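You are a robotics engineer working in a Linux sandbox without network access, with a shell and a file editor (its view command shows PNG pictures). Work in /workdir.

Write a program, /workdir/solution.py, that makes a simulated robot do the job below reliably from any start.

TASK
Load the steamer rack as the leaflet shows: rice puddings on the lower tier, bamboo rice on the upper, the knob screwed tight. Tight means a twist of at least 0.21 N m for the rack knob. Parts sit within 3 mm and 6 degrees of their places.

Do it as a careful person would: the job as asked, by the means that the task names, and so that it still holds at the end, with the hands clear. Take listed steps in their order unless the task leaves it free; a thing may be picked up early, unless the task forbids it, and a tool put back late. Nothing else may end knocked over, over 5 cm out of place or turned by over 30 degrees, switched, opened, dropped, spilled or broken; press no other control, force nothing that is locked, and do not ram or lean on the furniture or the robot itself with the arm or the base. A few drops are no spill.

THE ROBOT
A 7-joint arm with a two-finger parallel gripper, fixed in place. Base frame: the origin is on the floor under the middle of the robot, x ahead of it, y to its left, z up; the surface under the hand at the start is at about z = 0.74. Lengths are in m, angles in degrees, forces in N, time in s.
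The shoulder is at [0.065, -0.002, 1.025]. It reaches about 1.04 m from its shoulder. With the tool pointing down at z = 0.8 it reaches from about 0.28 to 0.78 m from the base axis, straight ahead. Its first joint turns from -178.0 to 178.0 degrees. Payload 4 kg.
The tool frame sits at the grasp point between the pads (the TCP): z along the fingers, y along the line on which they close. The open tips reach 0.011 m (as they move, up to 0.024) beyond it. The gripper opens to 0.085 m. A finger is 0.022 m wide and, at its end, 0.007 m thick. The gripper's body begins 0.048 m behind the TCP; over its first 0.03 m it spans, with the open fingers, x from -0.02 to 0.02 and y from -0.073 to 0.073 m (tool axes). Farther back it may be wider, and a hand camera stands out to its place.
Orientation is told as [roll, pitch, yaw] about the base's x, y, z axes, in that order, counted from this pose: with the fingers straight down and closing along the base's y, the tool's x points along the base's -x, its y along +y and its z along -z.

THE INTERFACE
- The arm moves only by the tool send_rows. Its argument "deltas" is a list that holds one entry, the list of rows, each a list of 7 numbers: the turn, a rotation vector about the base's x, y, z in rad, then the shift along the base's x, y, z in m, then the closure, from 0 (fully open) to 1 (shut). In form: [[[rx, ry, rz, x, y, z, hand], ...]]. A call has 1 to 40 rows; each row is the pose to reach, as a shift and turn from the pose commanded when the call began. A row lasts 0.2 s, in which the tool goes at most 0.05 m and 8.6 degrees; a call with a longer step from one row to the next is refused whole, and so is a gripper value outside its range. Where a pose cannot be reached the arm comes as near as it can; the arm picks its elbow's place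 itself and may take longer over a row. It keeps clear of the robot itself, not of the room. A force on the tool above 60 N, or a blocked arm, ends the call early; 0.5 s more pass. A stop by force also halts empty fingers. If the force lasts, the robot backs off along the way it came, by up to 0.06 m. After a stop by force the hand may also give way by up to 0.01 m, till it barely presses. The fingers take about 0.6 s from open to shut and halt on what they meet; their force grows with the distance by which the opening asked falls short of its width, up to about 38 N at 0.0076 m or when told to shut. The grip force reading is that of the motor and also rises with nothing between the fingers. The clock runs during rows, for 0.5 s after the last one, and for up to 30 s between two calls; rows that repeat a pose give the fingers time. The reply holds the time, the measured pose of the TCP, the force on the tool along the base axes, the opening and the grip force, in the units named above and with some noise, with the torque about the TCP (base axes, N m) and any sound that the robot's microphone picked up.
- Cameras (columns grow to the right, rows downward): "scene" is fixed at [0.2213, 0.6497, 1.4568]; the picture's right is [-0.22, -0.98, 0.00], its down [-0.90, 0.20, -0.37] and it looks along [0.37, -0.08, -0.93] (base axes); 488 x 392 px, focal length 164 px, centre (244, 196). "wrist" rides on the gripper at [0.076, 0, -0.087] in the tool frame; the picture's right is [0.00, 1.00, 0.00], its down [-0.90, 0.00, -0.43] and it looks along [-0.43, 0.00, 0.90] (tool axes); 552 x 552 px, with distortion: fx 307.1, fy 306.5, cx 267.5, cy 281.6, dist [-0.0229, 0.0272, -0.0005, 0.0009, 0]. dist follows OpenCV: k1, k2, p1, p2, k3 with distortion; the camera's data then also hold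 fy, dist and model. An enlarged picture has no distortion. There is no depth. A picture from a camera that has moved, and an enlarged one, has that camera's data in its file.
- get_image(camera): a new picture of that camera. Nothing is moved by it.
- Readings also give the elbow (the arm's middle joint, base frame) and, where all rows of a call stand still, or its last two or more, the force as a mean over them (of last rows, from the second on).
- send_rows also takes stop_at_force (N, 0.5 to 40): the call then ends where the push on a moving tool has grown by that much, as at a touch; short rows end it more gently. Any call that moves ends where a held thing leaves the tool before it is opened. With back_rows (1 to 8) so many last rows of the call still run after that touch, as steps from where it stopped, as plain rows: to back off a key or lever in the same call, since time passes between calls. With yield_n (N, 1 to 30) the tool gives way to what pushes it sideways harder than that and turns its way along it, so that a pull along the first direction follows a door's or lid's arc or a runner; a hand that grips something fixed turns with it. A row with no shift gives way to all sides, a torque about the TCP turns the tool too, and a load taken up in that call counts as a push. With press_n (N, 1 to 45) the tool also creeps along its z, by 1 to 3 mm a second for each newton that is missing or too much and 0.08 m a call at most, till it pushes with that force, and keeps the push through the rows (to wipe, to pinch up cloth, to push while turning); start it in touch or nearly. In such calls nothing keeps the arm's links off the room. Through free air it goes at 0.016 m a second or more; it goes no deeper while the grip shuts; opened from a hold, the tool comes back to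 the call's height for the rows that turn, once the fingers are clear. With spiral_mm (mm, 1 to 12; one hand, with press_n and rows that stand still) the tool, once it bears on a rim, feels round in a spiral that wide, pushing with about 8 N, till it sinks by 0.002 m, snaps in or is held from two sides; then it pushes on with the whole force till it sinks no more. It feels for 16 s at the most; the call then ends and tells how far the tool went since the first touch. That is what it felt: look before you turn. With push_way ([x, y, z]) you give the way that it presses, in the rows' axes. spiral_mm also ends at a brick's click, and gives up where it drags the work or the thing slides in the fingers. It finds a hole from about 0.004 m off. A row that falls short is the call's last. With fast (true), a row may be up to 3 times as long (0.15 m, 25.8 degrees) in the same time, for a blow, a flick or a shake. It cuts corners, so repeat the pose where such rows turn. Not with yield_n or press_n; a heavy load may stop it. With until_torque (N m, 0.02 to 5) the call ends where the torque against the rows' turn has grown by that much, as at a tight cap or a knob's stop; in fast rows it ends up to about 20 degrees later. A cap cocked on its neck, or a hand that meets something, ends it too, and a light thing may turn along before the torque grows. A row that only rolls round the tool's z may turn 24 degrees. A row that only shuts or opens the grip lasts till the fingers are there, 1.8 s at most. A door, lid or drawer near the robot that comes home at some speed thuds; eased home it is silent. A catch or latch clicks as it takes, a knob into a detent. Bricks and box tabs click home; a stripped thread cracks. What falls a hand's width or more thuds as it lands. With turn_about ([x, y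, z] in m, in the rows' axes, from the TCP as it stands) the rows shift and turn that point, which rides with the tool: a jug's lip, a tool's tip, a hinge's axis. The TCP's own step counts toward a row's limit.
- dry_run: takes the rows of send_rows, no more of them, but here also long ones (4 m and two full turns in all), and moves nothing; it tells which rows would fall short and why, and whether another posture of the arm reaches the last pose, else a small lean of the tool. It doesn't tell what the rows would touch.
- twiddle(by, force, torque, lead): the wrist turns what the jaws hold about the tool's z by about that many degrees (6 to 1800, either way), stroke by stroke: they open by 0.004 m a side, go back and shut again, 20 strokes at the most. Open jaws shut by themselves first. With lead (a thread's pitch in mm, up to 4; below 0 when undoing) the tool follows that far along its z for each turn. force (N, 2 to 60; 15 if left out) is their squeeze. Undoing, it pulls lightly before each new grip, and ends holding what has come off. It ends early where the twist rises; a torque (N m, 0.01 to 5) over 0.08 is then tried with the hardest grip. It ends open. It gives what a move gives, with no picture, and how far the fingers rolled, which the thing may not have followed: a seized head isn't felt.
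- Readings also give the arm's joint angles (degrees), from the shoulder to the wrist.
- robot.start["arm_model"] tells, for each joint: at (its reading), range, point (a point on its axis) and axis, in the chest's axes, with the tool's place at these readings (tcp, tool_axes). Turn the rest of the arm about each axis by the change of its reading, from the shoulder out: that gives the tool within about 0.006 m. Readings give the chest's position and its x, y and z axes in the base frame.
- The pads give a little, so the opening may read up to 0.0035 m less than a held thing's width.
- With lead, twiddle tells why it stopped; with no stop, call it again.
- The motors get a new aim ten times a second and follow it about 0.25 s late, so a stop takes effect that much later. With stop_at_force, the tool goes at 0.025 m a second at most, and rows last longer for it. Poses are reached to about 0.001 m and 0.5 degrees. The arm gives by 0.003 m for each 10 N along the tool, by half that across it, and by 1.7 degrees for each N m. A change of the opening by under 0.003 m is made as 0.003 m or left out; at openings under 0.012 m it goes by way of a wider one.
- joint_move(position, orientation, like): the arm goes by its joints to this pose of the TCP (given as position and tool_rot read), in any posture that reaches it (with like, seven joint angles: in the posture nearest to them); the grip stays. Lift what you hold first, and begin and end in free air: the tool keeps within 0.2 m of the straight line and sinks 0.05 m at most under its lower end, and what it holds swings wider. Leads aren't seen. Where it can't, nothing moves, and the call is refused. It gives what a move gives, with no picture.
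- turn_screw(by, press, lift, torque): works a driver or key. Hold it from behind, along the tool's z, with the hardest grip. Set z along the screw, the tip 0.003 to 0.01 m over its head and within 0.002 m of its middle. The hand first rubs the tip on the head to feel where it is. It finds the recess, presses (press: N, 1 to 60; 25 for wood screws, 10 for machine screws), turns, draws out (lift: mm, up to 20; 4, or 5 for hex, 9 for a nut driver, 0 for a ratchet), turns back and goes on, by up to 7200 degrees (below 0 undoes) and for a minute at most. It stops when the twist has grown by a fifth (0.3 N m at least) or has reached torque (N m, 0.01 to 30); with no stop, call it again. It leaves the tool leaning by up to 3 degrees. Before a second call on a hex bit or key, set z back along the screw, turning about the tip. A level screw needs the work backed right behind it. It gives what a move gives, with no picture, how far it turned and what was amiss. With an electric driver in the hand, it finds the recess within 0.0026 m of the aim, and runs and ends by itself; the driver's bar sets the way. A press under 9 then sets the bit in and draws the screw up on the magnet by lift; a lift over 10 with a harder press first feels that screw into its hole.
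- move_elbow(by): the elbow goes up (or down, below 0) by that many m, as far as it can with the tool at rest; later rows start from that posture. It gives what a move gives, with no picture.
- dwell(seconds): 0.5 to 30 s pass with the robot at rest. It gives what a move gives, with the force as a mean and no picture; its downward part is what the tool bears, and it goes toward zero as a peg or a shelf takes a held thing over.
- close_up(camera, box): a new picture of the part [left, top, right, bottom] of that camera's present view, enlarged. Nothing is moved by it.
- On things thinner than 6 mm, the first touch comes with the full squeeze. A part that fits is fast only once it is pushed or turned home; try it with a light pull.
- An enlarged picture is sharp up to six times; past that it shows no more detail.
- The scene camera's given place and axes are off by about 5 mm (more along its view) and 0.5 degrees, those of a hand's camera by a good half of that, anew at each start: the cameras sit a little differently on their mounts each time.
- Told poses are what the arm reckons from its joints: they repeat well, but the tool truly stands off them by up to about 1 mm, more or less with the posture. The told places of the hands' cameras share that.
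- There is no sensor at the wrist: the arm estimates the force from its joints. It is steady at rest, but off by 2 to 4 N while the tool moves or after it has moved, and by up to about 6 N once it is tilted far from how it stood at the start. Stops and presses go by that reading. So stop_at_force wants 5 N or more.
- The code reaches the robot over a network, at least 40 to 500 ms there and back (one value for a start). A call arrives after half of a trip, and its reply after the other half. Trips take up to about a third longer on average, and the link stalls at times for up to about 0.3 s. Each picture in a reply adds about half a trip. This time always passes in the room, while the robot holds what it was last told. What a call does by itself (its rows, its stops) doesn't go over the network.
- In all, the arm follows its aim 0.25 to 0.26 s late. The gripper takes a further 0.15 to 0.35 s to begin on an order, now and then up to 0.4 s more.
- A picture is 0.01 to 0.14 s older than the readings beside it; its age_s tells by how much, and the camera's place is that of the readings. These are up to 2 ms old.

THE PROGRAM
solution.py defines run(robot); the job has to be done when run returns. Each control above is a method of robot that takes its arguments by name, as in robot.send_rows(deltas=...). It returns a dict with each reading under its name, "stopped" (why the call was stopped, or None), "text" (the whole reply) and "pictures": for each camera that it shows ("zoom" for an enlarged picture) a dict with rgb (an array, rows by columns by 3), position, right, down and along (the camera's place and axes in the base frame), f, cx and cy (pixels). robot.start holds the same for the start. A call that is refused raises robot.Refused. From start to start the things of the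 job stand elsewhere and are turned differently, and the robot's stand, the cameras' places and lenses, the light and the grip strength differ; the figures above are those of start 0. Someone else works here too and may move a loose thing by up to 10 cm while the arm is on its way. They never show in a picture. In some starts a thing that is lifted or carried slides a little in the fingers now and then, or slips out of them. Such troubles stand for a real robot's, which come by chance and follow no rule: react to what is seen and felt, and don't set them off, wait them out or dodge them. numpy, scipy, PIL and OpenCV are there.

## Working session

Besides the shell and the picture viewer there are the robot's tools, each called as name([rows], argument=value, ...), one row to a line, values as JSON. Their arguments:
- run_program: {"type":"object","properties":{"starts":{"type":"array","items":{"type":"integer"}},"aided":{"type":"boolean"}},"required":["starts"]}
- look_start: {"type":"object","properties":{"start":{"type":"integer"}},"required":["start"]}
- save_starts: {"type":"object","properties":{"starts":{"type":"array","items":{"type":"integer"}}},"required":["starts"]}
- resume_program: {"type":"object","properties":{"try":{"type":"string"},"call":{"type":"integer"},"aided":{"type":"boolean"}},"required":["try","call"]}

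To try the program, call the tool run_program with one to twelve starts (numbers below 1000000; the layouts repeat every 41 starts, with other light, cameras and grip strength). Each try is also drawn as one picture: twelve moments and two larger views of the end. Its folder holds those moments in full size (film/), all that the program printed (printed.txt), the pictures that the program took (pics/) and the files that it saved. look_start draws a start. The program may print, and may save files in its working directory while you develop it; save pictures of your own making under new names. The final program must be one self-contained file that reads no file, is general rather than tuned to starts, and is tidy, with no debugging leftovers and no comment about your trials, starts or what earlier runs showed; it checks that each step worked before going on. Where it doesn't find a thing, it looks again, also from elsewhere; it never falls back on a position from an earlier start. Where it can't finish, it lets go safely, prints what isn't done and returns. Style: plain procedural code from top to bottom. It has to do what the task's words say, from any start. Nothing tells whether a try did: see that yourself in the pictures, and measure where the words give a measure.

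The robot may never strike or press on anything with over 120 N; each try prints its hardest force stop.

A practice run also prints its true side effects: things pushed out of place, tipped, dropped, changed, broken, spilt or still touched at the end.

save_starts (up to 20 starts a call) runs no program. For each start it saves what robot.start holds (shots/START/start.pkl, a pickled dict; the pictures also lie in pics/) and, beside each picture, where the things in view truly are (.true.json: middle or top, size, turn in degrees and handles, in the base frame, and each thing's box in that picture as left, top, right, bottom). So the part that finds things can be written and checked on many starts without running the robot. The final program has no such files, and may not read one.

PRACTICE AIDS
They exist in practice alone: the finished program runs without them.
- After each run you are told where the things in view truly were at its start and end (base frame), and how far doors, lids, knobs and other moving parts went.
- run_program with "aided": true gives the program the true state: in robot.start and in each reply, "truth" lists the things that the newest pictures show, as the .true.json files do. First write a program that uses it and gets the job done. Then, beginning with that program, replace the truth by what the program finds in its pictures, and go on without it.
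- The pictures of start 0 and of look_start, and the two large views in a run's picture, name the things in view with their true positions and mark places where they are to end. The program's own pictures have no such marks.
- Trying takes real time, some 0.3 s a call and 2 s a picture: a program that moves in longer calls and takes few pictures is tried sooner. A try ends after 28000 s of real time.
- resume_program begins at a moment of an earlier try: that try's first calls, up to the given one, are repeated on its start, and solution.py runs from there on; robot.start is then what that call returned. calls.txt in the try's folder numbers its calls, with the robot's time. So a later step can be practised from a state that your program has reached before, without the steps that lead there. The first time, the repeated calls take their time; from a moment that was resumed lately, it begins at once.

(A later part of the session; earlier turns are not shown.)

```bash
cd /workdir && for r in 017_start36 013_start0 013_start5 013_start6; do grep -B3 "slipped" runs/$r/log.txt | cut -c1-330; done; grep -h "check_grip" runs/01[37]_start*/log.txt | awk '{for(i=1;i<=NF;i++) if($i=="off"){z=$(i+3); sub(/\)/,"",z); if (z<-2.5) print}}' | cut -c1-170
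```

```text
[283  537.8] send_rows n=2 d=(-0.0 0.0 20.0) h=1.00  -> (414.8 290.5 79.2) err (-0.2 0.7 3.0) F (0.4 -1.4 0.8) T (0.21 -0.06 0.06) gap 33.5/4 j (62 40 34 103 -30 47 -109) 
[284  538.5] send_rows n=8 d=(-0.0 0.0 201.9) h=1.00  -> (414.7 288.8 93.3) err (-0.1 -1.7 -187.8) F (0.7 -2.6 -1.6) T (0.29 0.16 0.01) gap 0.0/29 j (62 38 36 102 -29 49 -110) stopped in row 2: the held thing left the tool; the commanded pose is now the measured one
[284  538.5]    TEXT stopped in row 2: the held thing left the tool; the commanded pose is now the measured one
[284  538.5] !! TROUBLE the tube slipped out of the fingers
[407  834.5] send_rows n=2 d=(-0.0 0.0 20.0) h=1.00  -> (2.7 533.6 59.9) err (0.1 -0.1 -0.2) F (-0.5 0.4 -1.9) T (0.04 -0.27 0.39) gap 21.8/38 j (98 49 -28 107 85 56 40) 
[408  836.2] send_rows n=9 d=(-0.0 0.0 220.5) h=1.00  -> (2.8 534.0 135.0) err (0.1 0.4 -145.4) F (-0.8 1.6 -0.3) T (-0.10 -0.26 0.30) gap 0.0/31 j (95 41 -31 105 76 59 52) stopped in row 4: the held thing left the tool; the commanded pose is now the measured one
[408  836.2]    TEXT stopped in row 4: the held thing left the tool; the commanded pose is now the measured one
[408  836.2] !! TROUBLE the hood slipped out of the fingers
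[110  236.3] send_rows n=2 d=(-0.0 -0.0 20.0) h=1.00  -> (411.7 -216.9 69.5) err (-0.1 0.2 0.3) F (0.9 1.2 -1.7) T (-0.11 0.15 0.04) gap 48.0/33 j (-23 33 17 114 -23 35 -88) 
[111  238.6] send_rows n=9 d=(0.0 -0.0 210.4) h=1.00  -> (411.4 -217.3 277.6) err (-0.3 -0.4 -2.3) F (-0.1 0.4 -0.4) T (-0.05 -0.01 0.14) gap 33.1/2 j (-16 16 25 95 -11 71 -100) stopped in row 9: the held thing left the tool; the commanded pose is now the measured one
[111  238.6]    TEXT heard: thud | stopped in row 9: the held thing left the tool; the commanded pose is now the measured one
[111  238.6] !! TROUBLE the cup slipped out of the fingers
--
[294  566.7] send_rows n=2 d=(0.0 0.0 20.0) h=1.00  -> (410.3 -134.3 75.6) err (0.2 -0.3 0.2) F (-0.1 -0.2 -1.9) T (0.11 -0.02 0.23) gap 40.4/33 j (-51 38 -43 117 40 41 104) 
[295  568.4] send_rows n=8 d=(0.0 0.0 204.3) h=1.00  -> (410.0 -134.1 223.5) err (-0.3 0.2 -56.4) F (-0.3 0.2 0.4) T (-0.13 -0.17 0.11) gap 0.0/26 j (-64 25 -59 105 24 64 119) stopped in row 6: the held thing left the tool; the commanded pose is now the measured one
[295  568.4]    TEXT stopped in row 6: the held thing left the tool; the commanded pose is now the measured one
[295  568.4] !! TROUBLE the tube slipped out of the fingers
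--
[375  711.7] send_rows n=2 d=(0.0 -0.0 20.0) h=1.00  -> (490.0 -215.7 76.3) err (0.0 -0.8 0.9) F (0.4 0.1 -1.8) T (0.07 -0.01 0.20) gap 40.8/33 j (-55 49 -47 96 43 55 109) 
[376  713.2] send_rows n=8 d=(0.0 0.0 203.6) h=1.00  -> (489.5 -215.3 224.0) err (-0.5 0.4 -55.9) F (-0.4 -0.1 -0.6) T (0.05 -0.15 0.22) gap 29.5/0 j (-58 38 -55 85 32 74 118) stopped in row 6: the held thing left the tool; the commanded pose is now the measured one
[376  713.2]    TEXT stopped in row 6: the held thing left the tool; the commanded pose is now the measured one
[376  713.2] !! TROUBLE the tube slipped out of the fingers
[ 56  140.8]   FIT#9 check_grip tier s=0.65 at (324.2 402.6 248.4) off (-1.1 1.7 -0.1) up (-0.4 0.2) yaw 10.6 TRUE d=(0.2 0.6) z247 tilt0 yaw101.0
[ 79  198.9]   FIT#14 check_grip cup s=0.84 at (422.4 380.4 233.8) off (1.7 2.7 -0.1) up (-0.6 -1.5) yaw -24.9 TRUE d=(0.4 2.4) z233 tilt2 yaw-66.0
[ 84  206.3]   FIT#17 check_grip cup s=0.83 at (478.7 388.7 60.8) off (-0.1 0.0 -0.3) up (-0.7 -1.5) yaw -24.4 TRUE d=(0.7 1.7) z60 tilt2 yaw-65.0
[105  247.5]   FIT#22 check_grip cup s=0.87 at (422.8 378.2 233.5) off (1.8 -0.3 -0.4) up (0.4 -0.3) yaw 26.4 TRUE d=(-0.2 2.2) z233 tilt0 yaw-18.0
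[110  255.2]   FIT#25 check_grip cup s=0.81 at (428.7 435.9 61.3) off (-0.4 0.7 -0.1) up (0.6 -0.2) yaw 26.3 TRUE d=(-0.3 1.9) z61 tilt0 yaw-18.0
[160  356.7]   FIT#38 check_grip cup s=0.87 at (424.0 379.9 234.0) off (1.4 1.6 -0.2) up (0.5 0.2) yaw 35.7 TRUE d=(-0.0 1.9) z234 tilt0 yaw-8.0
[186  400.6]   FIT#46 check_grip cup s=0.84 at (422.5 380.1 234.7) off (0.3 2.1 -0.3) up (0.1 0.1) yaw 21.0 TRUE d=(0.5 2.1) z234 tilt0 yaw-23.0
[235  493.2]   FIT#57 check_grip tier s=0.66 at (322.6 366.9 247.9) off (-0.8 1.1 -0.7) up (0.2 -0.0) yaw 10.3 TRUE d=(-0.4 1.9) z247 tilt0 yaw-44.0
[255  538.5]   FIT#62 check_grip tube s=0.86 at (423.9 379.3 225.5) off (1.0 0.5 -1.6) up (-0.3 -0.1) yaw -26.8 TRUE d=(0.9 1.3) z225 tilt0 yaw-67.0
[261  546.8]   FIT#65 check_grip tube s=0.86 at (430.4 434.8 127.8) off (-0.1 0.4 -0.9) up (-0.2 0.4) yaw -26.8 TRUE d=(0.4 1.8) z128 tilt0 yaw-67.0
[283  594.7]   FIT#70 check_grip tube s=0.89 at (423.9 379.5 229.3) off (2.0 1.6 -0.4) up (0.3 0.3) yaw 118.1 TRUE d=(-0.1 1.5) z229 tilt0 yaw74.0
[288  602.1]   FIT#73 check_grip tube s=0.83 at (478.7 388.2 128.3) off (-0.0 0.1 -0.1) up (0.5 0.1) yaw 118.2 TRUE d=(-0.3 1.2) z128 tilt0 yaw74.0
[309  642.5]   FIT#78 check_grip tube s=0.85 at (422.3 379.7 227.9) off (0.0 2.1 -0.6) up (0.0 -0.1) yaw 26.8 TRUE d=(0.3 1.7) z228 tilt0 yaw-16.0
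[314  649.5]   FIT#81 check_grip tube s=0.86 at (371.5 402.7 126.8) off (-0.0 0.3 -1.5) up (-0.4 -0.1) yaw 26.8 TRUE d=(0.5 1.7) z127 tilt0 yaw-16.0
[336  698.5]   FIT#86 check_grip tube s=0.86 at (422.7 378.5 227.2) off (1.4 -0.3 -0.3) up (-0.1 -0.1) yaw 56.5 TRUE d=(-0.3 2.5) z227 tilt0 yaw8.0
[343  708.2]   FIT#89 check_grip tube s=0.84 at (449.1 328.4 129.2) off (-0.5 0.0 -0.4) up (-0.3 -0.3) yaw 56.3 TRUE d=(0.1 2.4) z129 tilt0 yaw8.0
[389  796.1]   FIT#101 check_grip spacer s=0.84 at (325.3 362.2 236.2) off (1.3 3.1 -0.0) up (-0.6 0.4) yaw 13.4 TRUE d=(0.3 2.2) z236 tilt1 yaw166.0
[429  887.5]   FIT#107 check_grip hood s=0.73 at (322.0 388.2 239.9) off (-0.5 1.2 -0.5) up (-0.4 -0.4) yaw -49.3 TRUE d=(-0.0 1.2) z238 tilt1 yaw-96.0
[454  940.8]   FIT#112 check_grip knob s=0.83 at (422.7 377.7 251.5) off (-0.6 0.5 -0.0) up (-0.5 -1.4) yaw -1.7 
[ 86  194.0]   FIT#14 check_grip cup s=0.87 at (593.0 129.3 233.5) off (-0.7 0.7 -0.2) up (0.2 -0.2) yaw 40.5 TRUE d=(-1.0 1.3) z234 tilt0 yaw-49.0
[ 92  201.3]   FIT#17 check_grip cup s=0.85 at (631.4 170.6 60.2) off (0.3 0.0 -0.3) up (0.2 0.1) yaw 40.3 TRUE d=(-0.6 0.6) z60 tilt0 yaw-49.0
[147  307.9]   FIT#27 check_grip cup s=0.83 at (644.7 105.2 59.6) off (0.1 0.2 -1.1) up (-0.3 -0.3) yaw 102.4 TRUE d=(-0.3 1.2) z60 tilt1 yaw13.0
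[194  394.4]   FIT#40 check_grip cup s=0.82 at (592.7 130.1 232.8) off (-1.2 0.9 -0.5) up (-0.0 0.1) yaw 6.3 TRUE d=(-1.3 1.1) z233 tilt0 yaw-82.0
[220  430.6]   FIT#48 check_grip cup s=0.86 at (591.7 129.0 233.0) off (-1.4 0.6 -0.5) up (0.2 0.2) yaw 12.0 TRUE d=(-1.3 1.0) z233 tilt0 yaw-77.0
[252  483.0]   FIT#55 check_grip spacer s=0.80 at (509.0 179.6 235.3) off (0.3 -1.0 -0.1) up (-1.2 0.6) yaw 1.5 TRUE d=(0.0 0.6) z236 tilt1 yaw37.0
[332  634.3]   FIT#69 check_grip tube s=0.88 at (633.9 169.2 128.6) off (0.7 0.2 -0.2) up (0.1 0.3) yaw -34.0 TRUE d=(-1.1 0.2) z129 tilt0 yaw-125.0
[352  674.1]   FIT#74 check_grip tube s=0.83 at (592.0 128.9 227.6) off (-1.9 1.0 -0.4) up (-0.0 0.5) yaw 107.8 TRUE d=(-1.0 0.9) z228 tilt0 yaw19.0
[409  774.7]   FIT#84 check_grip tube s=0.89 at (595.4 129.0 227.3) off (0.6 0.1 -0.9) up (0.3 -0.0) yaw 27.5 TRUE d=(-0.6 1.0) z228 tilt0 yaw-73.0
[437  823.1]   FIT#92 check_grip tube s=0.89 at (592.8 130.8 227.0) off (-1.0 1.2 -0.1) up (0.1 -0.4) yaw 35.5 TRUE d=(-1.2 1.8) z228 tilt0 yaw-53.0
[461  858.5]   FIT#100 check_grip tube s=0.91 at (593.5 129.6 226.6) off (-0.1 0.6 -0.6) up (-0.3 -0.1) yaw 28.5 TRUE d=(-0.5 1.6) z227 tilt0 yaw-61.0
[513  950.4]   FIT#111 check_grip hood s=0.75 at (513.7 190.3 240.5) off (-0.9 0.3 -0.1) up (-0.5 0.6) yaw -45.6 TRUE d=(-1.3 1.3) z240 tilt0 yaw-131.0
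[534  985.0]   FIT#116 check_grip knob s=0.83 at (595.7 128.9 250.3) off (1.6 1.9 -1.8) up (-1.3 0.0) yaw -12.2 
[ 51  109.5]   FIT#9 check_grip tier s=0.66 at (306.4 407.4 246.5) off (-0.4 0.4 -0.7) up (-0.0 0.7) yaw 16.5 TRUE d=(-1.6 -0.6) z245 tilt1 yaw-37.0
[105  216.8]   FIT#25 check_grip cup s=0.82 at (404.2 491.8 60.6) off (-0.3 0.4 -0.3) up (-0.0 -0.6) yaw -37.7 TRUE d=(-1.8 -1.2) z60 tilt1 yaw-83.0
[131  261.5]   FIT#33 check_grip cup s=0.79 at (433.3 387.6 63.2) off (-0.8 0.8 -0.8) up (-0.4 0.4) yaw 0.9 TRUE d=(-0.7 -1.4) z63 tilt0 yaw-45.0
[160  310.8]   FIT#41 check_grip cup s=0.84 at (347.9 455.5 62.0) off (0.0 1.0 -0.8) up (0.3 0.4) yaw 35.0 TRUE d=(-1.1 -1.5) z62 tilt0 yaw-11.0
[180  341.7]   FIT#46 check_grip cup s=0.88 at (401.6 434.5 233.8) off (-0.7 -0.9 -1.1) up (0.2 -0.0) yaw 12.6 TRUE d=(-1.4 -1.5) z234 tilt0 yaw-34.0
[255  487.8]   FIT#62 check_grip tube s=0.89 at (400.8 433.5 227.2) off (-1.0 -2.4 -0.1) up (0.1 0.3) yaw -103.4 TRUE d=(-1.2 -1.5) z227 tilt0 yaw-150.0
[262  495.6]   FIT#65 check_grip tube s=0.88 at (458.0 450.3 128.9) off (-0.2 0.3 -0.4) up (0.1 0.1) yaw -104.0 TRUE d=(-1.0 -1.7) z129 tilt0 yaw-151.0
[281  527.0]   FIT#70 check_grip tube s=0.88 at (402.9 432.8 227.7) off (-0.0 -2.1 -0.7) up (-0.0 0.5) yaw -45.1 TRUE d=(-1.1 -1.2) z228 tilt0 yaw-91.0
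[306  571.2]   FIT#78 check_grip tube s=0.90 at (400.5 435.9 227.3) off (-1.9 -0.2 -0.3) up (-0.3 -0.2) yaw 58.0 TRUE d=(-1.5 -1.1) z227 tilt0 yaw12.0
[333  615.8]   FIT#86 check_grip tube s=0.89 at (402.0 433.8 227.5) off (0.6 -1.5 -0.7) up (-0.6 -0.2) yaw 25.6 TRUE d=(-1.0 -1.2) z228 tilt1 yaw-21.0
[340  623.3]   FIT#89 check_grip tube s=0.90 at (349.2 454.6 129.1) off (-0.8 0.4 -0.0) up (0.1 0.0) yaw 25.5 TRUE d=(-0.8 -1.4) z129 tilt0 yaw-21.0
[361  665.3]   FIT#94 check_grip tube s=0.90 at (400.5 435.5 228.5) off (-0.6 0.0 -0.5) up (0.2 0.1) yaw 29.9 TRUE d=(-1.5 -0.5) z229 tilt0 yaw-16.0
[389  712.9]   FIT#101 check_grip spacer s=0.79 at (307.0 412.2 235.4) off (1.7 -1.1 -0.5) up (0.0 -0.4) yaw 9.9 TRUE d=(-1.0 -0.8) z235 tilt1 yaw36.0
[411  752.7]   FIT#105 check_grip hood s=0.73 at (302.9 433.5 239.9) off (0.0 -0.6 -0.2) up (-0.7 0.7) yaw -40.9 TRUE d=(-2.1 -1.5) z239 tilt1 yaw-77.0
[432  786.3]   FIT#110 check_grip knob s=0.86 at (402.9 433.5 252.1) off (-0.3 -1.7 -0.1) up (-1.3 0.5) yaw -9.5 
[ 88  223.3]   FIT#17 check_grip cup s=0.83 at (485.2 381.0 234.9) off (-0.1 -1.3 -0.8) up (-0.0 -0.0) yaw -59.2 TRUE d=(-0.8 -0.0) z234 tilt0 yaw-104.0
[121  286.4]   FIT#28 check_grip cup s=0.78 at (542.6 389.4 60.8) off (-0.3 0.4 -0.9) up (0.1 -0.0) yaw 69.1 TRUE d=(-1.4 -0.6) z60 tilt0 yaw24.0
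[142  329.7]   FIT#33 check_grip cup s=0.82 at (486.3 383.5 235.5) off (0.9 -0.1 -0.3) up (-0.3 -0.1) yaw 23.3 TRUE d=(-1.7 -0.5) z235 tilt0 yaw-21.0
[169  386.0]   FIT#41 check_grip cup s=0.81 at (483.8 383.1 234.5) off (-0.6 0.2 -0.4) up (0.5 -0.4) yaw -11.0 TRUE d=(-1.2 0.1) z233 tilt1 yaw-55.0
[265  581.3]   FIT#65 check_grip tube s=0.85 at (486.7 381.3 227.9) off (-0.2 -1.6 -0.1) up (-0.5 -0.3) yaw -31.0 TRUE d=(-0.3 -0.7) z227 tilt0 yaw-75.0
[272  591.5]   FIT#68 check_grip tube s=0.87 at (499.6 439.1 129.5) off (-0.6 0.4 -0.1) up (-0.0 -0.2) yaw -31.0 TRUE d=(-1.4 -0.9) z129 tilt0 yaw-75.0
[294  639.0]   FIT#73 check_grip tube s=0.83 at (485.4 381.9 227.9) off (-2.0 -0.9 -0.6) up (0.1 -0.1) yaw 112.3 TRUE d=(-1.6 -0.1) z228 tilt0 yaw68.0
[320  687.7]   FIT#81 check_grip tube s=0.84 at (487.0 383.4 227.5) off (0.5 0.1 -0.1) up (0.1 -0.2) yaw 24.1 TRUE d=(-1.0 -0.6) z227 tilt0 yaw-21.0
[355  755.7]   FIT#92 check_grip tube s=0.81 at (506.8 329.4 131.9) off (-0.2 -0.6 -0.2) up (0.2 0.2) yaw 53.0 TRUE d=(-1.2 -0.6) z131 tilt0 yaw8.0
[381  801.9]   FIT#100 check_grip tube s=0.88 at (441.5 346.7 129.4) off (-0.4 0.1 -0.3) up (0.1 -0.1) yaw 31.7 TRUE d=(-0.5 -0.3) z129 tilt0 yaw-13.0
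[423  891.0]   FIT#108 check_grip hood s=0.76 at (387.6 397.1 239.6) off (-0.8 -0.5 -0.1) up (-0.3 0.2) yaw -38.0 TRUE d=(-2.4 -0.9) z239 tilt0 yaw-92.0
[446  949.7]   FIT#113 check_grip knob s=0.84 at (485.8 380.8 253.4) off (-0.4 -1.1 -0.1) up (-0.4 1.8) yaw -145.5 
[ 78  185.5]   FIT#14 check_grip cup s=0.79 at (536.1 442.5 233.8) off (0.2 -0.4 -0.2) up (0.4 0.4) yaw -42.1 TRUE d=(0.1 -0.5) z233 tilt1 yaw-92.0
[ 83  192.8]   FIT#17 check_grip cup s=0.81 at (547.3 499.8 61.0) off (-0.2 0.2 -0.2) up (0.3 0.0) yaw -42.3 TRUE d=(0.3 -0.2) z61 tilt0 yaw-92.0
[103  235.5]   FIT#22 check_grip cup s=0.85 at (536.2 443.4 234.3) off (0.6 -0.2 -0.0) up (-0.4 -0.3) yaw 69.3 TRUE d=(0.2 -0.6) z234 tilt0 yaw19.0
[131  287.9]   FIT#30 check_grip cup s=0.82 at (536.2 443.7 234.2) off (0.3 -0.5 -0.2) up (0.1 0.2) yaw 23.3 TRUE d=(0.2 -0.3) z234 tilt0 yaw-27.0
[156  340.0]   FIT#38 check_grip cup s=0.79 at (536.6 444.3 232.8) off (1.0 -0.6 -0.5) up (-0.0 0.2) yaw 1.0 TRUE d=(0.6 0.3) z232 tilt0 yaw-49.0
[182  381.8]   FIT#46 check_grip cup s=0.82 at (536.4 444.5 234.0) off (1.2 -0.8 -0.4) up (-0.3 -0.3) yaw 29.4 TRUE d=(0.4 0.5) z234 tilt0 yaw-21.0
[207  421.5]   FIT#53 check_grip spacer s=0.82 at (533.1 343.9 235.9) off (0.5 -0.4 -0.3) up (0.4 -0.2) yaw -10.1 TRUE d=(1.1 -0.1) z236 tilt0 yaw169.0
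[259  538.3]   FIT#65 check_grip tube s=0.82 at (548.1 500.3 128.1) off (0.1 0.1 -1.1) up (-0.4 0.3) yaw -74.0 TRUE d=(1.1 0.3) z128 tilt1 yaw-124.0
[279  580.7]   FIT#70 check_grip tube s=0.82 at (536.8 443.6 227.7) off (0.0 -0.3 -0.2) up (0.3 -0.6) yaw 104.5 TRUE d=(-0.2 -0.4) z227 tilt0 yaw54.0
[304  627.1]   FIT#78 check_grip tube s=0.84 at (535.6 442.1 227.3) off (0.3 -0.4 -0.2) up (-0.2 -0.1) yaw 36.7 TRUE d=(0.6 0.1) z227 tilt0 yaw-13.0
[329  678.0]   FIT#86 check_grip tube s=0.82 at (535.7 443.5 226.8) off (0.6 -0.7 -0.5) up (0.5 -0.5) yaw 30.7 TRUE d=(-0.3 0.5) z226 tilt1 yaw-20.0
[356  730.4]   FIT#94 check_grip tube s=0.88 at (536.5 443.0 227.5) off (0.9 -0.9 -0.5) up (-0.5 -0.3) yaw 14.7 TRUE d=(1.5 -0.0) z227 tilt0 yaw-35.0
[108  235.5]   FIT#17 check_grip cup s=0.76 at (466.8 571.8 60.0) off (-2.1 -0.6 -0.8) up (2.8 1.2) yaw -41.8 TRUE d=(-2.2 -0.2) z59 tilt3 yaw-82.0
[155  321.2]   FIT#30 check_grip cup s=0.80 at (464.0 515.7 233.4) off (-0.1 0.3 -0.6) up (0.1 -0.3) yaw 19.7 TRUE d=(-1.0 0.7) z233 tilt0 yaw-22.0
[207  404.2]   FIT#46 check_grip cup s=0.82 at (463.1 515.1 234.3) off (-2.4 0.7 -0.9) up (-0.3 -0.2) yaw 8.9 TRUE d=(-0.9 1.1) z234 tilt0 yaw-34.0
[286  550.3]   FIT#65 check_grip tube s=0.85 at (469.1 571.4 127.6) off (-0.0 -0.4 -1.1) up (0.0 -0.2) yaw -94.8 TRUE d=(-0.9 0.4) z128 tilt0 yaw-137.0
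[305  586.2]   FIT#70 check_grip tube s=0.80 at (464.5 515.1 228.2) off (-0.8 0.8 -0.6) up (-0.4 -0.2) yaw 106.0 TRUE d=(-1.5 1.1) z228 tilt1 yaw63.0
[331  628.9]   FIT#78 check_grip tube s=0.84 at (465.1 515.8 227.4) off (0.4 0.9 -0.2) up (-0.2 -0.2) yaw 37.3 TRUE d=(-0.9 0.8) z228 tilt0 yaw-7.0
[358  676.8]   FIT#86 check_grip tube s=0.84 at (462.4 515.8 227.8) off (-1.1 0.5 -0.6) up (-0.5 -0.4) yaw 31.8 TRUE d=(-1.6 1.8) z228 tilt0 yaw-11.0
[364  683.7]   FIT#89 check_grip tube s=0.81 at (492.0 465.3 131.4) off (0.1 -0.5 -0.2) up (-0.0 -0.3) yaw 32.2 TRUE d=(-1.0 1.3) z132 tilt0 yaw-11.0
[384  714.6]   FIT#94 check_grip tube s=0.88 at (462.8 515.9 227.5) off (-1.6 0.8 -1.0) up (-0.0 0.3) yaw 13.6 TRUE d=(-1.2 0.9) z228 tilt0 yaw-28.0
[409  749.2]   FIT#101 check_grip spacer s=0.76 at (454.8 415.6 236.7) off (-0.7 0.4 -0.2) up (-0.4 -0.6) yaw -0.1 TRUE d=(-0.2 0.6) z237 tilt1 yaw-30.0
[435  807.2]   FIT#105 check_grip hood s=0.61 at (365.7 514.5 240.3) off (0.2 0.9 -0.2) up (-0.1 0.3) yaw -38.3 TRUE d=(-1.3 0.5) z239 tilt0 yaw-68.0
[460  861.0]   FIT#110 check_grip knob s=0.84 at (462.0 515.0 252.2) off (-1.1 0.4 -0.7) up (-0.9 1.0) yaw -159.6 
[ 69  158.4]   FIT#9 check_grip tier s=0.64 at (628.7 113.8 248.9) off (1.1 0.3 -0.2) up (0.1 0.3) yaw 44.3 TRUE d=(-1.3 1.8) z247 tilt0 yaw62.0
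[ 92  216.0]   FIT#14 check_grip cup s=0.80 at (691.1 37.4 234.5) off (-0.2 1.0 -0.2) up (-0.0 0.2) yaw 76.4 TRUE d=(-0.9 1.4) z233 tilt0 yaw-13.0
[ 99  224.6]   FIT#17 check_grip cup s=0.79 at (741.3 10.3 61.3) off (-0.3 0.7 -0.1) up (-0.1 0.2) yaw 76.3 TRUE d=(-0.7 2.3) z60 tilt0 yaw-13.0
[124  268.5]   FIT#25 check_grip cup s=0.82 at (730.8 76.9 60.5) off (0.1 0.5 -0.7) up (0.1 -0.1) yaw -38.6 TRUE d=(-0.2 1.9) z60 tilt0 yaw-128.0
[150  313.8]   FIT#33 check_grip cup s=0.85 at (680.3 -19.3 63.7) off (-0.1 -0.3 -0.8) up (0.3 0.1) yaw 1.4 TRUE d=(-0.7 2.7) z63 tilt0 yaw-88.0
[171  354.1]   FIT#38 check_grip cup s=0.84 at (692.6 37.3 234.7) off (0.9 1.2 -0.2) up (0.1 -0.2) yaw 35.9 TRUE d=(-0.4 2.3) z234 tilt0 yaw-54.0
[177  361.3]   FIT#41 check_grip cup s=0.86 at (666.2 88.2 64.5) off (0.2 0.2 -0.0) up (0.1 -0.1) yaw 35.8 TRUE d=(-0.8 2.2) z64 tilt0 yaw-54.0
[200  394.4]   FIT#46 check_grip cup s=0.84 at (692.2 38.0 234.4) off (1.1 0.2 -0.6) up (-0.1 -0.0) yaw 15.4 TRUE d=(0.2 2.0) z234 tilt0 yaw-75.0
[276  544.4]   FIT#65 check_grip tube s=0.83 at (741.5 11.2 129.3) off (0.2 -0.3 -0.4) up (0.3 -0.5) yaw -101.9 TRUE d=(-1.5 2.2) z128 tilt1 yaw168.0
[301  583.3]   FIT#73 check_grip tube s=0.87 at (732.3 77.5 128.8) off (-0.0 0.2 -0.6) up (0.2 -0.4) yaw -41.2 TRUE d=(-0.7 2.5) z128 tilt0 yaw-131.0
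[321  622.6]   FIT#78 check_grip tube s=0.87 at (691.3 37.8 228.2) off (-0.5 2.0 -0.3) up (0.0 -0.4) yaw 57.2 TRUE d=(-0.7 2.8) z228 tilt0 yaw-32.0
[348  667.5]   FIT#86 check_grip tube s=0.89 at (693.3 37.8 228.1) off (1.0 0.8 -0.5) up (0.2 -0.2) yaw 28.2 TRUE d=(-0.7 1.8) z227 tilt0 yaw-62.0
[372  705.0]   FIT#94 check_grip tube s=0.88 at (691.8 37.5 229.8) off (1.0 -0.0 -0.6) up (-0.2 -0.1) yaw 29.7 TRUE d=(-0.2 2.5) z229 tilt0 yaw-60.0
[379  713.0]   FIT#97 check_grip tube s=0.87 at (634.6 29.0 129.6) off (-0.2 0.4 -0.3) up (-0.1 0.3) yaw 29.6 TRUE d=(-0.4 2.0) z129 tilt0 yaw-60.0
[401  754.3]   FIT#101 check_grip spacer s=0.84 at (620.2 -34.0 236.2) off (-1.1 0.8 -0.0) up (-0.5 0.1) yaw -5.6 TRUE d=(-0.8 2.0) z236 tilt0 yaw-112.0
[426  808.0]   FIT#105 check_grip hood s=0.75 at (624.8 110.2 240.4) off (-0.1 0.4 -0.4) up (0.2 0.4) yaw -36.7 TRUE d=(-1.2 2.2) z239 tilt0 yaw-133.0
[451  863.7]   FIT#110 check_grip knob s=0.90 at (689.7 39.7 253.0) off (-1.5 2.3 -0.6) up (1.3 1.5) yaw -147.7 
[ 76  184.7]   FIT#12 check_grip tier s=0.35 at (293.5 409.3 247.5) off (-3.6 1.6 -0.2) up (-0.9 0.9) yaw 21.3 TRUE d=(-1.5 -0.7) z245 tilt1 yaw114.0
[ 81  194.2]   FIT#13 check_grip tier s=0.37 at (396.7 410.8 226.4) off (0.8 -0.3 -0.5) up (-0.6 -0.1) yaw 22.5 TRUE d=(2.7 -1.2) z225 tilt0 yaw114.0
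[ 85  201.9]   FIT#14 check_grip tier s=0.34 at (396.0 410.6 226.8) off (2.0 -0.0 -0.6) up (0.2 -0.2) yaw 21.7 TRUE d=(3.0 -1.4) z226 tilt0 yaw114.0
[117  267.6]   FIT#22 check_grip cup s=0.84 at (396.1 411.9 233.6) off (0.4 0.4 -0.1) up (-0.0 -0.1) yaw -3.8 TRUE d=(0.1 0.9) z233 tilt0 yaw-51.0
[122  274.3]   FIT#25 check_grip cup s=0.83 at (448.8 435.8 61.6) off (0.2 0.2 -0.3) up (0.1 0.4) yaw -4.3 TRUE d=(-0.2 0.8) z61 tilt0 yaw-52.0
[143  311.0]   FIT#30 check_grip cup s=0.83 at (398.0 410.7 234.1) off (1.3 -0.1 -0.2) up (0.1 0.6) yaw 54.7 TRUE d=(-0.0 0.7) z233 tilt1 yaw7.0
[148  317.8]   FIT#33 check_grip cup s=0.81 at (389.3 469.7 61.3) off (-0.3 0.1 -0.4) up (-0.2 0.4) yaw 55.0 TRUE d=(0.3 0.7) z61 tilt0 yaw7.0
[170  360.7]   FIT#38 check_grip cup s=0.82 at (396.8 411.0 233.9) off (1.2 -0.3 -0.2) up (0.0 0.1) yaw 5.0 TRUE d=(-0.2 1.0) z234 tilt0 yaw-43.0
[223  461.8]   FIT#54 check_grip cup s=0.85 at (397.1 410.2 235.0) off (0.6 -0.9 -0.3) up (0.3 0.7) yaw 17.5 TRUE d=(0.1 0.2) z234 tilt1 yaw-31.0
[298  608.9]   FIT#73 check_grip tube s=0.89 at (448.0 434.9 128.4) off (-0.0 0.6 -0.3) up (-0.2 -0.4) yaw -86.0 TRUE d=(-0.0 0.9) z128 tilt0 yaw-134.0
[326  652.2]   FIT#81 check_grip tube s=0.86 at (389.3 468.4 128.8) off (-0.5 -0.1 -0.5) up (0.7 -0.1) yaw -29.0 TRUE d=(0.3 0.4) z128 tilt1 yaw-76.0
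[346  693.6]   FIT#86 check_grip tube s=0.86 at (397.0 411.6 227.9) off (0.5 0.6 -0.1) up (-0.3 0.2) yaw 72.6 TRUE d=(0.0 1.6) z228 tilt0 yaw24.0
[374  742.2]   FIT#94 check_grip tube s=0.86 at (397.0 413.5 228.0) off (0.6 0.6 -0.2) up (0.1 -0.5) yaw 41.0 TRUE d=(1.0 1.5) z228 tilt1 yaw-7.0
[402  796.5]   FIT#102 check_grip tube s=0.86 at (396.9 412.1 228.5) off (0.6 -0.1 -0.4) up (0.4 -0.0) yaw 44.0 TRUE d=(-0.1 1.1) z228 tilt0 yaw-4.0
[ 82  201.7]   FIT#13 check_grip tier s=0.61 at (309.6 528.6 247.7) off (-0.1 0.1 -0.2) up (0.2 0.2) yaw 23.1 TRUE d=(0.6 -0.4) z247 tilt0 yaw-31.0
[104  254.0]   FIT#18 check_grip cup s=0.83 at (395.8 566.0 233.9) off (0.6 -0.1 -0.1) up (0.2 0.3) yaw -45.3 TRUE d=(0.8 -0.0) z234 tilt0 yaw-90.0
[131  311.7]   FIT#26 check_grip cup s=0.78 at (395.4 566.8 234.5) off (1.2 -0.5 -0.3) up (0.0 0.1) yaw 76.6 TRUE d=(1.4 -0.2) z234 tilt0 yaw32.0
[186  425.0]   FIT#42 check_grip cup s=0.81 at (399.2 574.2 234.5) off (2.1 -0.4 -0.0) up (0.0 -0.2) yaw 8.8 TRUE d=(1.2 -0.8) z234 tilt0 yaw-35.0
[213  471.1]   FIT#50 check_grip cup s=0.86 at (396.9 567.5 233.4) off (1.7 -0.1 -0.4) up (-0.0 0.2) yaw 10.2 TRUE d=(0.9 -0.5) z233 tilt0 yaw-34.0
[261  566.7]   FIT#61 check_grip tier s=0.60 at (416.9 475.6 249.0) off (0.8 1.0 -0.2) up (0.1 -0.4) yaw 15.8 TRUE d=(-0.1 -0.4) z248 tilt0 yaw34.0
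[288  631.2]   FIT#69 check_grip tube s=0.82 at (399.4 629.8 128.6) off (-0.4 0.5 -0.3) up (0.0 0.1) yaw 161.8 TRUE d=(1.4 -0.2) z129 tilt0 yaw117.0
[310  677.9]   FIT#74 check_grip tube s=0.88 at (400.1 573.0 228.1) off (0.3 -0.2 -0.3) up (0.1 -0.1) yaw 94.9 TRUE d=(1.1 -0.0) z228 tilt0 yaw51.0
[315  685.6]   FIT#77 check_grip tube s=0.83 at (451.5 588.8 128.7) off (-0.3 -0.0 -0.1) up (0.2 -0.5) yaw 94.9 TRUE d=(0.5 -0.2) z129 tilt0 yaw51.0
[334  727.0]   FIT#82 check_grip tube s=0.84 at (395.2 567.3 227.9) off (0.5 -0.5 -0.6) up (-0.1 0.1) yaw 32.1 TRUE d=(1.2 0.3) z228 tilt0 yaw-12.0
[394  849.2]   FIT#101 check_grip tube s=0.86 at (362.6 528.1 128.1) off (-0.8 0.5 -0.0) up (-0.1 -0.5) yaw 18.0 TRUE d=(1.6 0.1) z128 tilt0 yaw-26.0
[415  886.8]   FIT#105 check_grip spacer s=0.72 at (301.8 548.1 235.7) off (0.7 -0.2 -0.6) up (0.0 0.0) yaw -8.1 TRUE d=(1.8 0.1) z236 tilt0 yaw173.0
[437  933.7]   FIT#109 check_grip hood s=0.63 at (297.2 557.4 240.6) off (-2.3 -0.5 -0.5) up (-0.7 0.2) yaw -34.4 TRUE d=(-1.8 -0.6) z240 tilt0 yaw-76.0
[460  993.0]   FIT#114 check_grip knob s=0.82 at (398.5 567.0 250.6) off (2.3 -1.4 -2.1) up (-0.9 0.7) yaw -166.4 TRUE d=(1.5 -1.0) z251 tilt0 yaw177.0
[ 69  159.0]   FIT#10 check_grip tier s=0.61 at (453.6 451.4 247.4) off (-1.0 -0.3 -0.1) up (-0.4 -0.1) yaw 6.1 TRUE d=(0.6 1.4) z246 tilt0 yaw-48.0
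[ 96  228.9]   FIT#18 check_grip cup s=0.77 at (565.9 507.0 60.8) off (0.4 0.1 -0.6) up (-0.1 0.3) yaw 140.2 TRUE d=(0.9 1.0) z61 tilt0 yaw93.0
[121  275.8]   FIT#26 check_grip cup s=0.78 at (610.0 457.5 59.9) off (-0.5 0.6 -0.5) up (-0.6 -0.3) yaw 80.1 TRUE d=(1.0 0.5) z60 tilt1 yaw32.0
[167  369.4]   FIT#39 check_grip cup s=0.76 at (553.7 451.0 233.8) off (1.2 -0.6 -0.1) up (0.6 0.1) yaw -4.8 TRUE d=(0.7 1.0) z234 tilt1 yaw-52.0
[219  462.9]   FIT#54 check_grip spacer s=0.73 at (453.5 461.6 235.3) off (0.1 0.6 -0.1) up (-0.1 0.2) yaw 7.0 TRUE d=(1.5 1.6) z236 tilt0 yaw63.0
[243  522.6]   FIT#58 check_grip tier s=0.60 at (584.7 356.8 248.2) off (1.4 0.6 -0.2) up (-0.2 0.0) yaw 5.7 TRUE d=(0.7 0.8) z248 tilt0 yaw24.0
[267  581.0]   FIT#63 check_grip tube s=0.80 at (555.5 452.6 227.9) off (1.3 0.3 -0.3) up (0.4 0.3) yaw -110.7 TRUE d=(0.5 0.6) z228 tilt0 yaw-158.0
[299  638.2]   FIT#74 check_grip tube s=0.84 at (609.8 457.0 128.2) off (-0.2 0.0 -0.0) up (0.4 -0.2) yaw 103.0 TRUE d=(0.8 1.0) z128 tilt0 yaw56.0
[320  678.5]   FIT#79 check_grip tube s=0.86 at (548.4 446.4 228.5) off (0.6 0.2 -0.5) up (-0.5 0.1) yaw 39.5 TRUE d=(2.4 1.4) z229 tilt0 yaw-8.0
[347  731.3]   FIT#87 check_grip tube s=0.84 at (548.7 446.1 227.1) off (2.1 -0.4 -0.2) up (-0.1 -0.3) yaw 39.4 TRUE d=(0.7 1.1) z227 tilt0 yaw-8.0
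[373  775.0]   FIT#95 check_grip tube s=0.88 at (536.2 436.1 226.6) off (1.3 1.6 -0.2) up (0.2 -0.6) yaw -80.0 TRUE d=(1.2 1.1) z227 tilt1 yaw-128.0
[425  874.3]   FIT#106 check_grip hood s=0.71 at (455.1 467.0 239.9) off (0.4 0.6 -1.0) up (-0.1 1.0) yaw -37.7 TRUE d=(2.1 -0.0) z239 tilt1 yaw-146.0
[ 81  167.8]   FIT#17 check_grip cup s=0.79 at (365.5 534.2 61.0) off (-0.1 1.2 -0.4) up (0.1 0.2) yaw 38.8 TRUE d=(-0.5 -0.8) z60 tilt0 yaw-6.0
[109  216.1]   FIT#25 check_grip cup s=0.80 at (422.7 496.3 61.8) off (-0.3 0.2 -0.6) up (-0.0 0.4) yaw 84.1 TRUE d=(-0.3 -1.7) z61 tilt0 yaw38.0
[131  255.4]   FIT#30 check_grip cup s=0.83 at (369.3 475.9 234.6) off (0.5 -2.1 -0.0) up (0.3 -0.1) yaw 27.4 TRUE d=(-0.7 -2.1) z234 tilt0 yaw-18.0
[162  308.9]   FIT#41 check_grip cup s=0.81 at (404.0 431.5 65.5) off (-0.5 0.3 -0.4) up (-0.0 -0.0) yaw 4.9 TRUE d=(-0.0 -1.5) z64 tilt0 yaw-40.0
[183  348.1]   FIT#46 check_grip cup s=0.82 at (369.2 474.8 235.8) off (0.7 -1.2 -0.1) up (0.3 0.4) yaw 19.5 TRUE d=(-0.8 -1.2) z235 tilt0 yaw-26.0
[215  404.8]   FIT#54 check_grip spacer s=0.79 at (369.8 476.7 225.6) off (0.4 0.8 -1.6) up (0.7 0.1) yaw -1.2 TRUE d=(-0.2 -1.3) z225 tilt1 yaw72.0
[266  504.5]   FIT#66 check_grip tube s=0.86 at (365.4 534.7 129.1) off (-0.7 0.6 -0.4) up (-0.2 -0.7) yaw -33.0 TRUE d=(0.4 -1.3) z128 tilt1 yaw-78.0
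[370  689.5]   FIT#93 check_grip tube s=0.89 at (404.6 432.9 130.4) off (0.3 0.3 -0.4) up (-0.0 0.3) yaw 37.0 TRUE d=(-0.4 -1.1) z130 tilt0 yaw-8.0
[393  729.1]   FIT#98 check_grip tube s=0.85 at (369.0 474.8 229.0) off (0.6 -1.9 -0.0) up (0.2 0.1) yaw 29.6 TRUE d=(0.0 -2.2) z228 tilt0 yaw-16.0
[419  765.0]   FIT#105 check_grip spacer s=0.87 at (278.1 433.8 236.6) off (-0.3 -1.3 -0.0) up (-0.4 -1.2) yaw 36.4 TRUE d=(0.1 -2.2) z236 tilt1 yaw23.0
[461  840.4]   FIT#114 check_grip knob s=0.84 at (372.5 474.1 251.8) off (1.7 -1.9 -1.5) up (-1.4 0.4) yaw -75.8 
```

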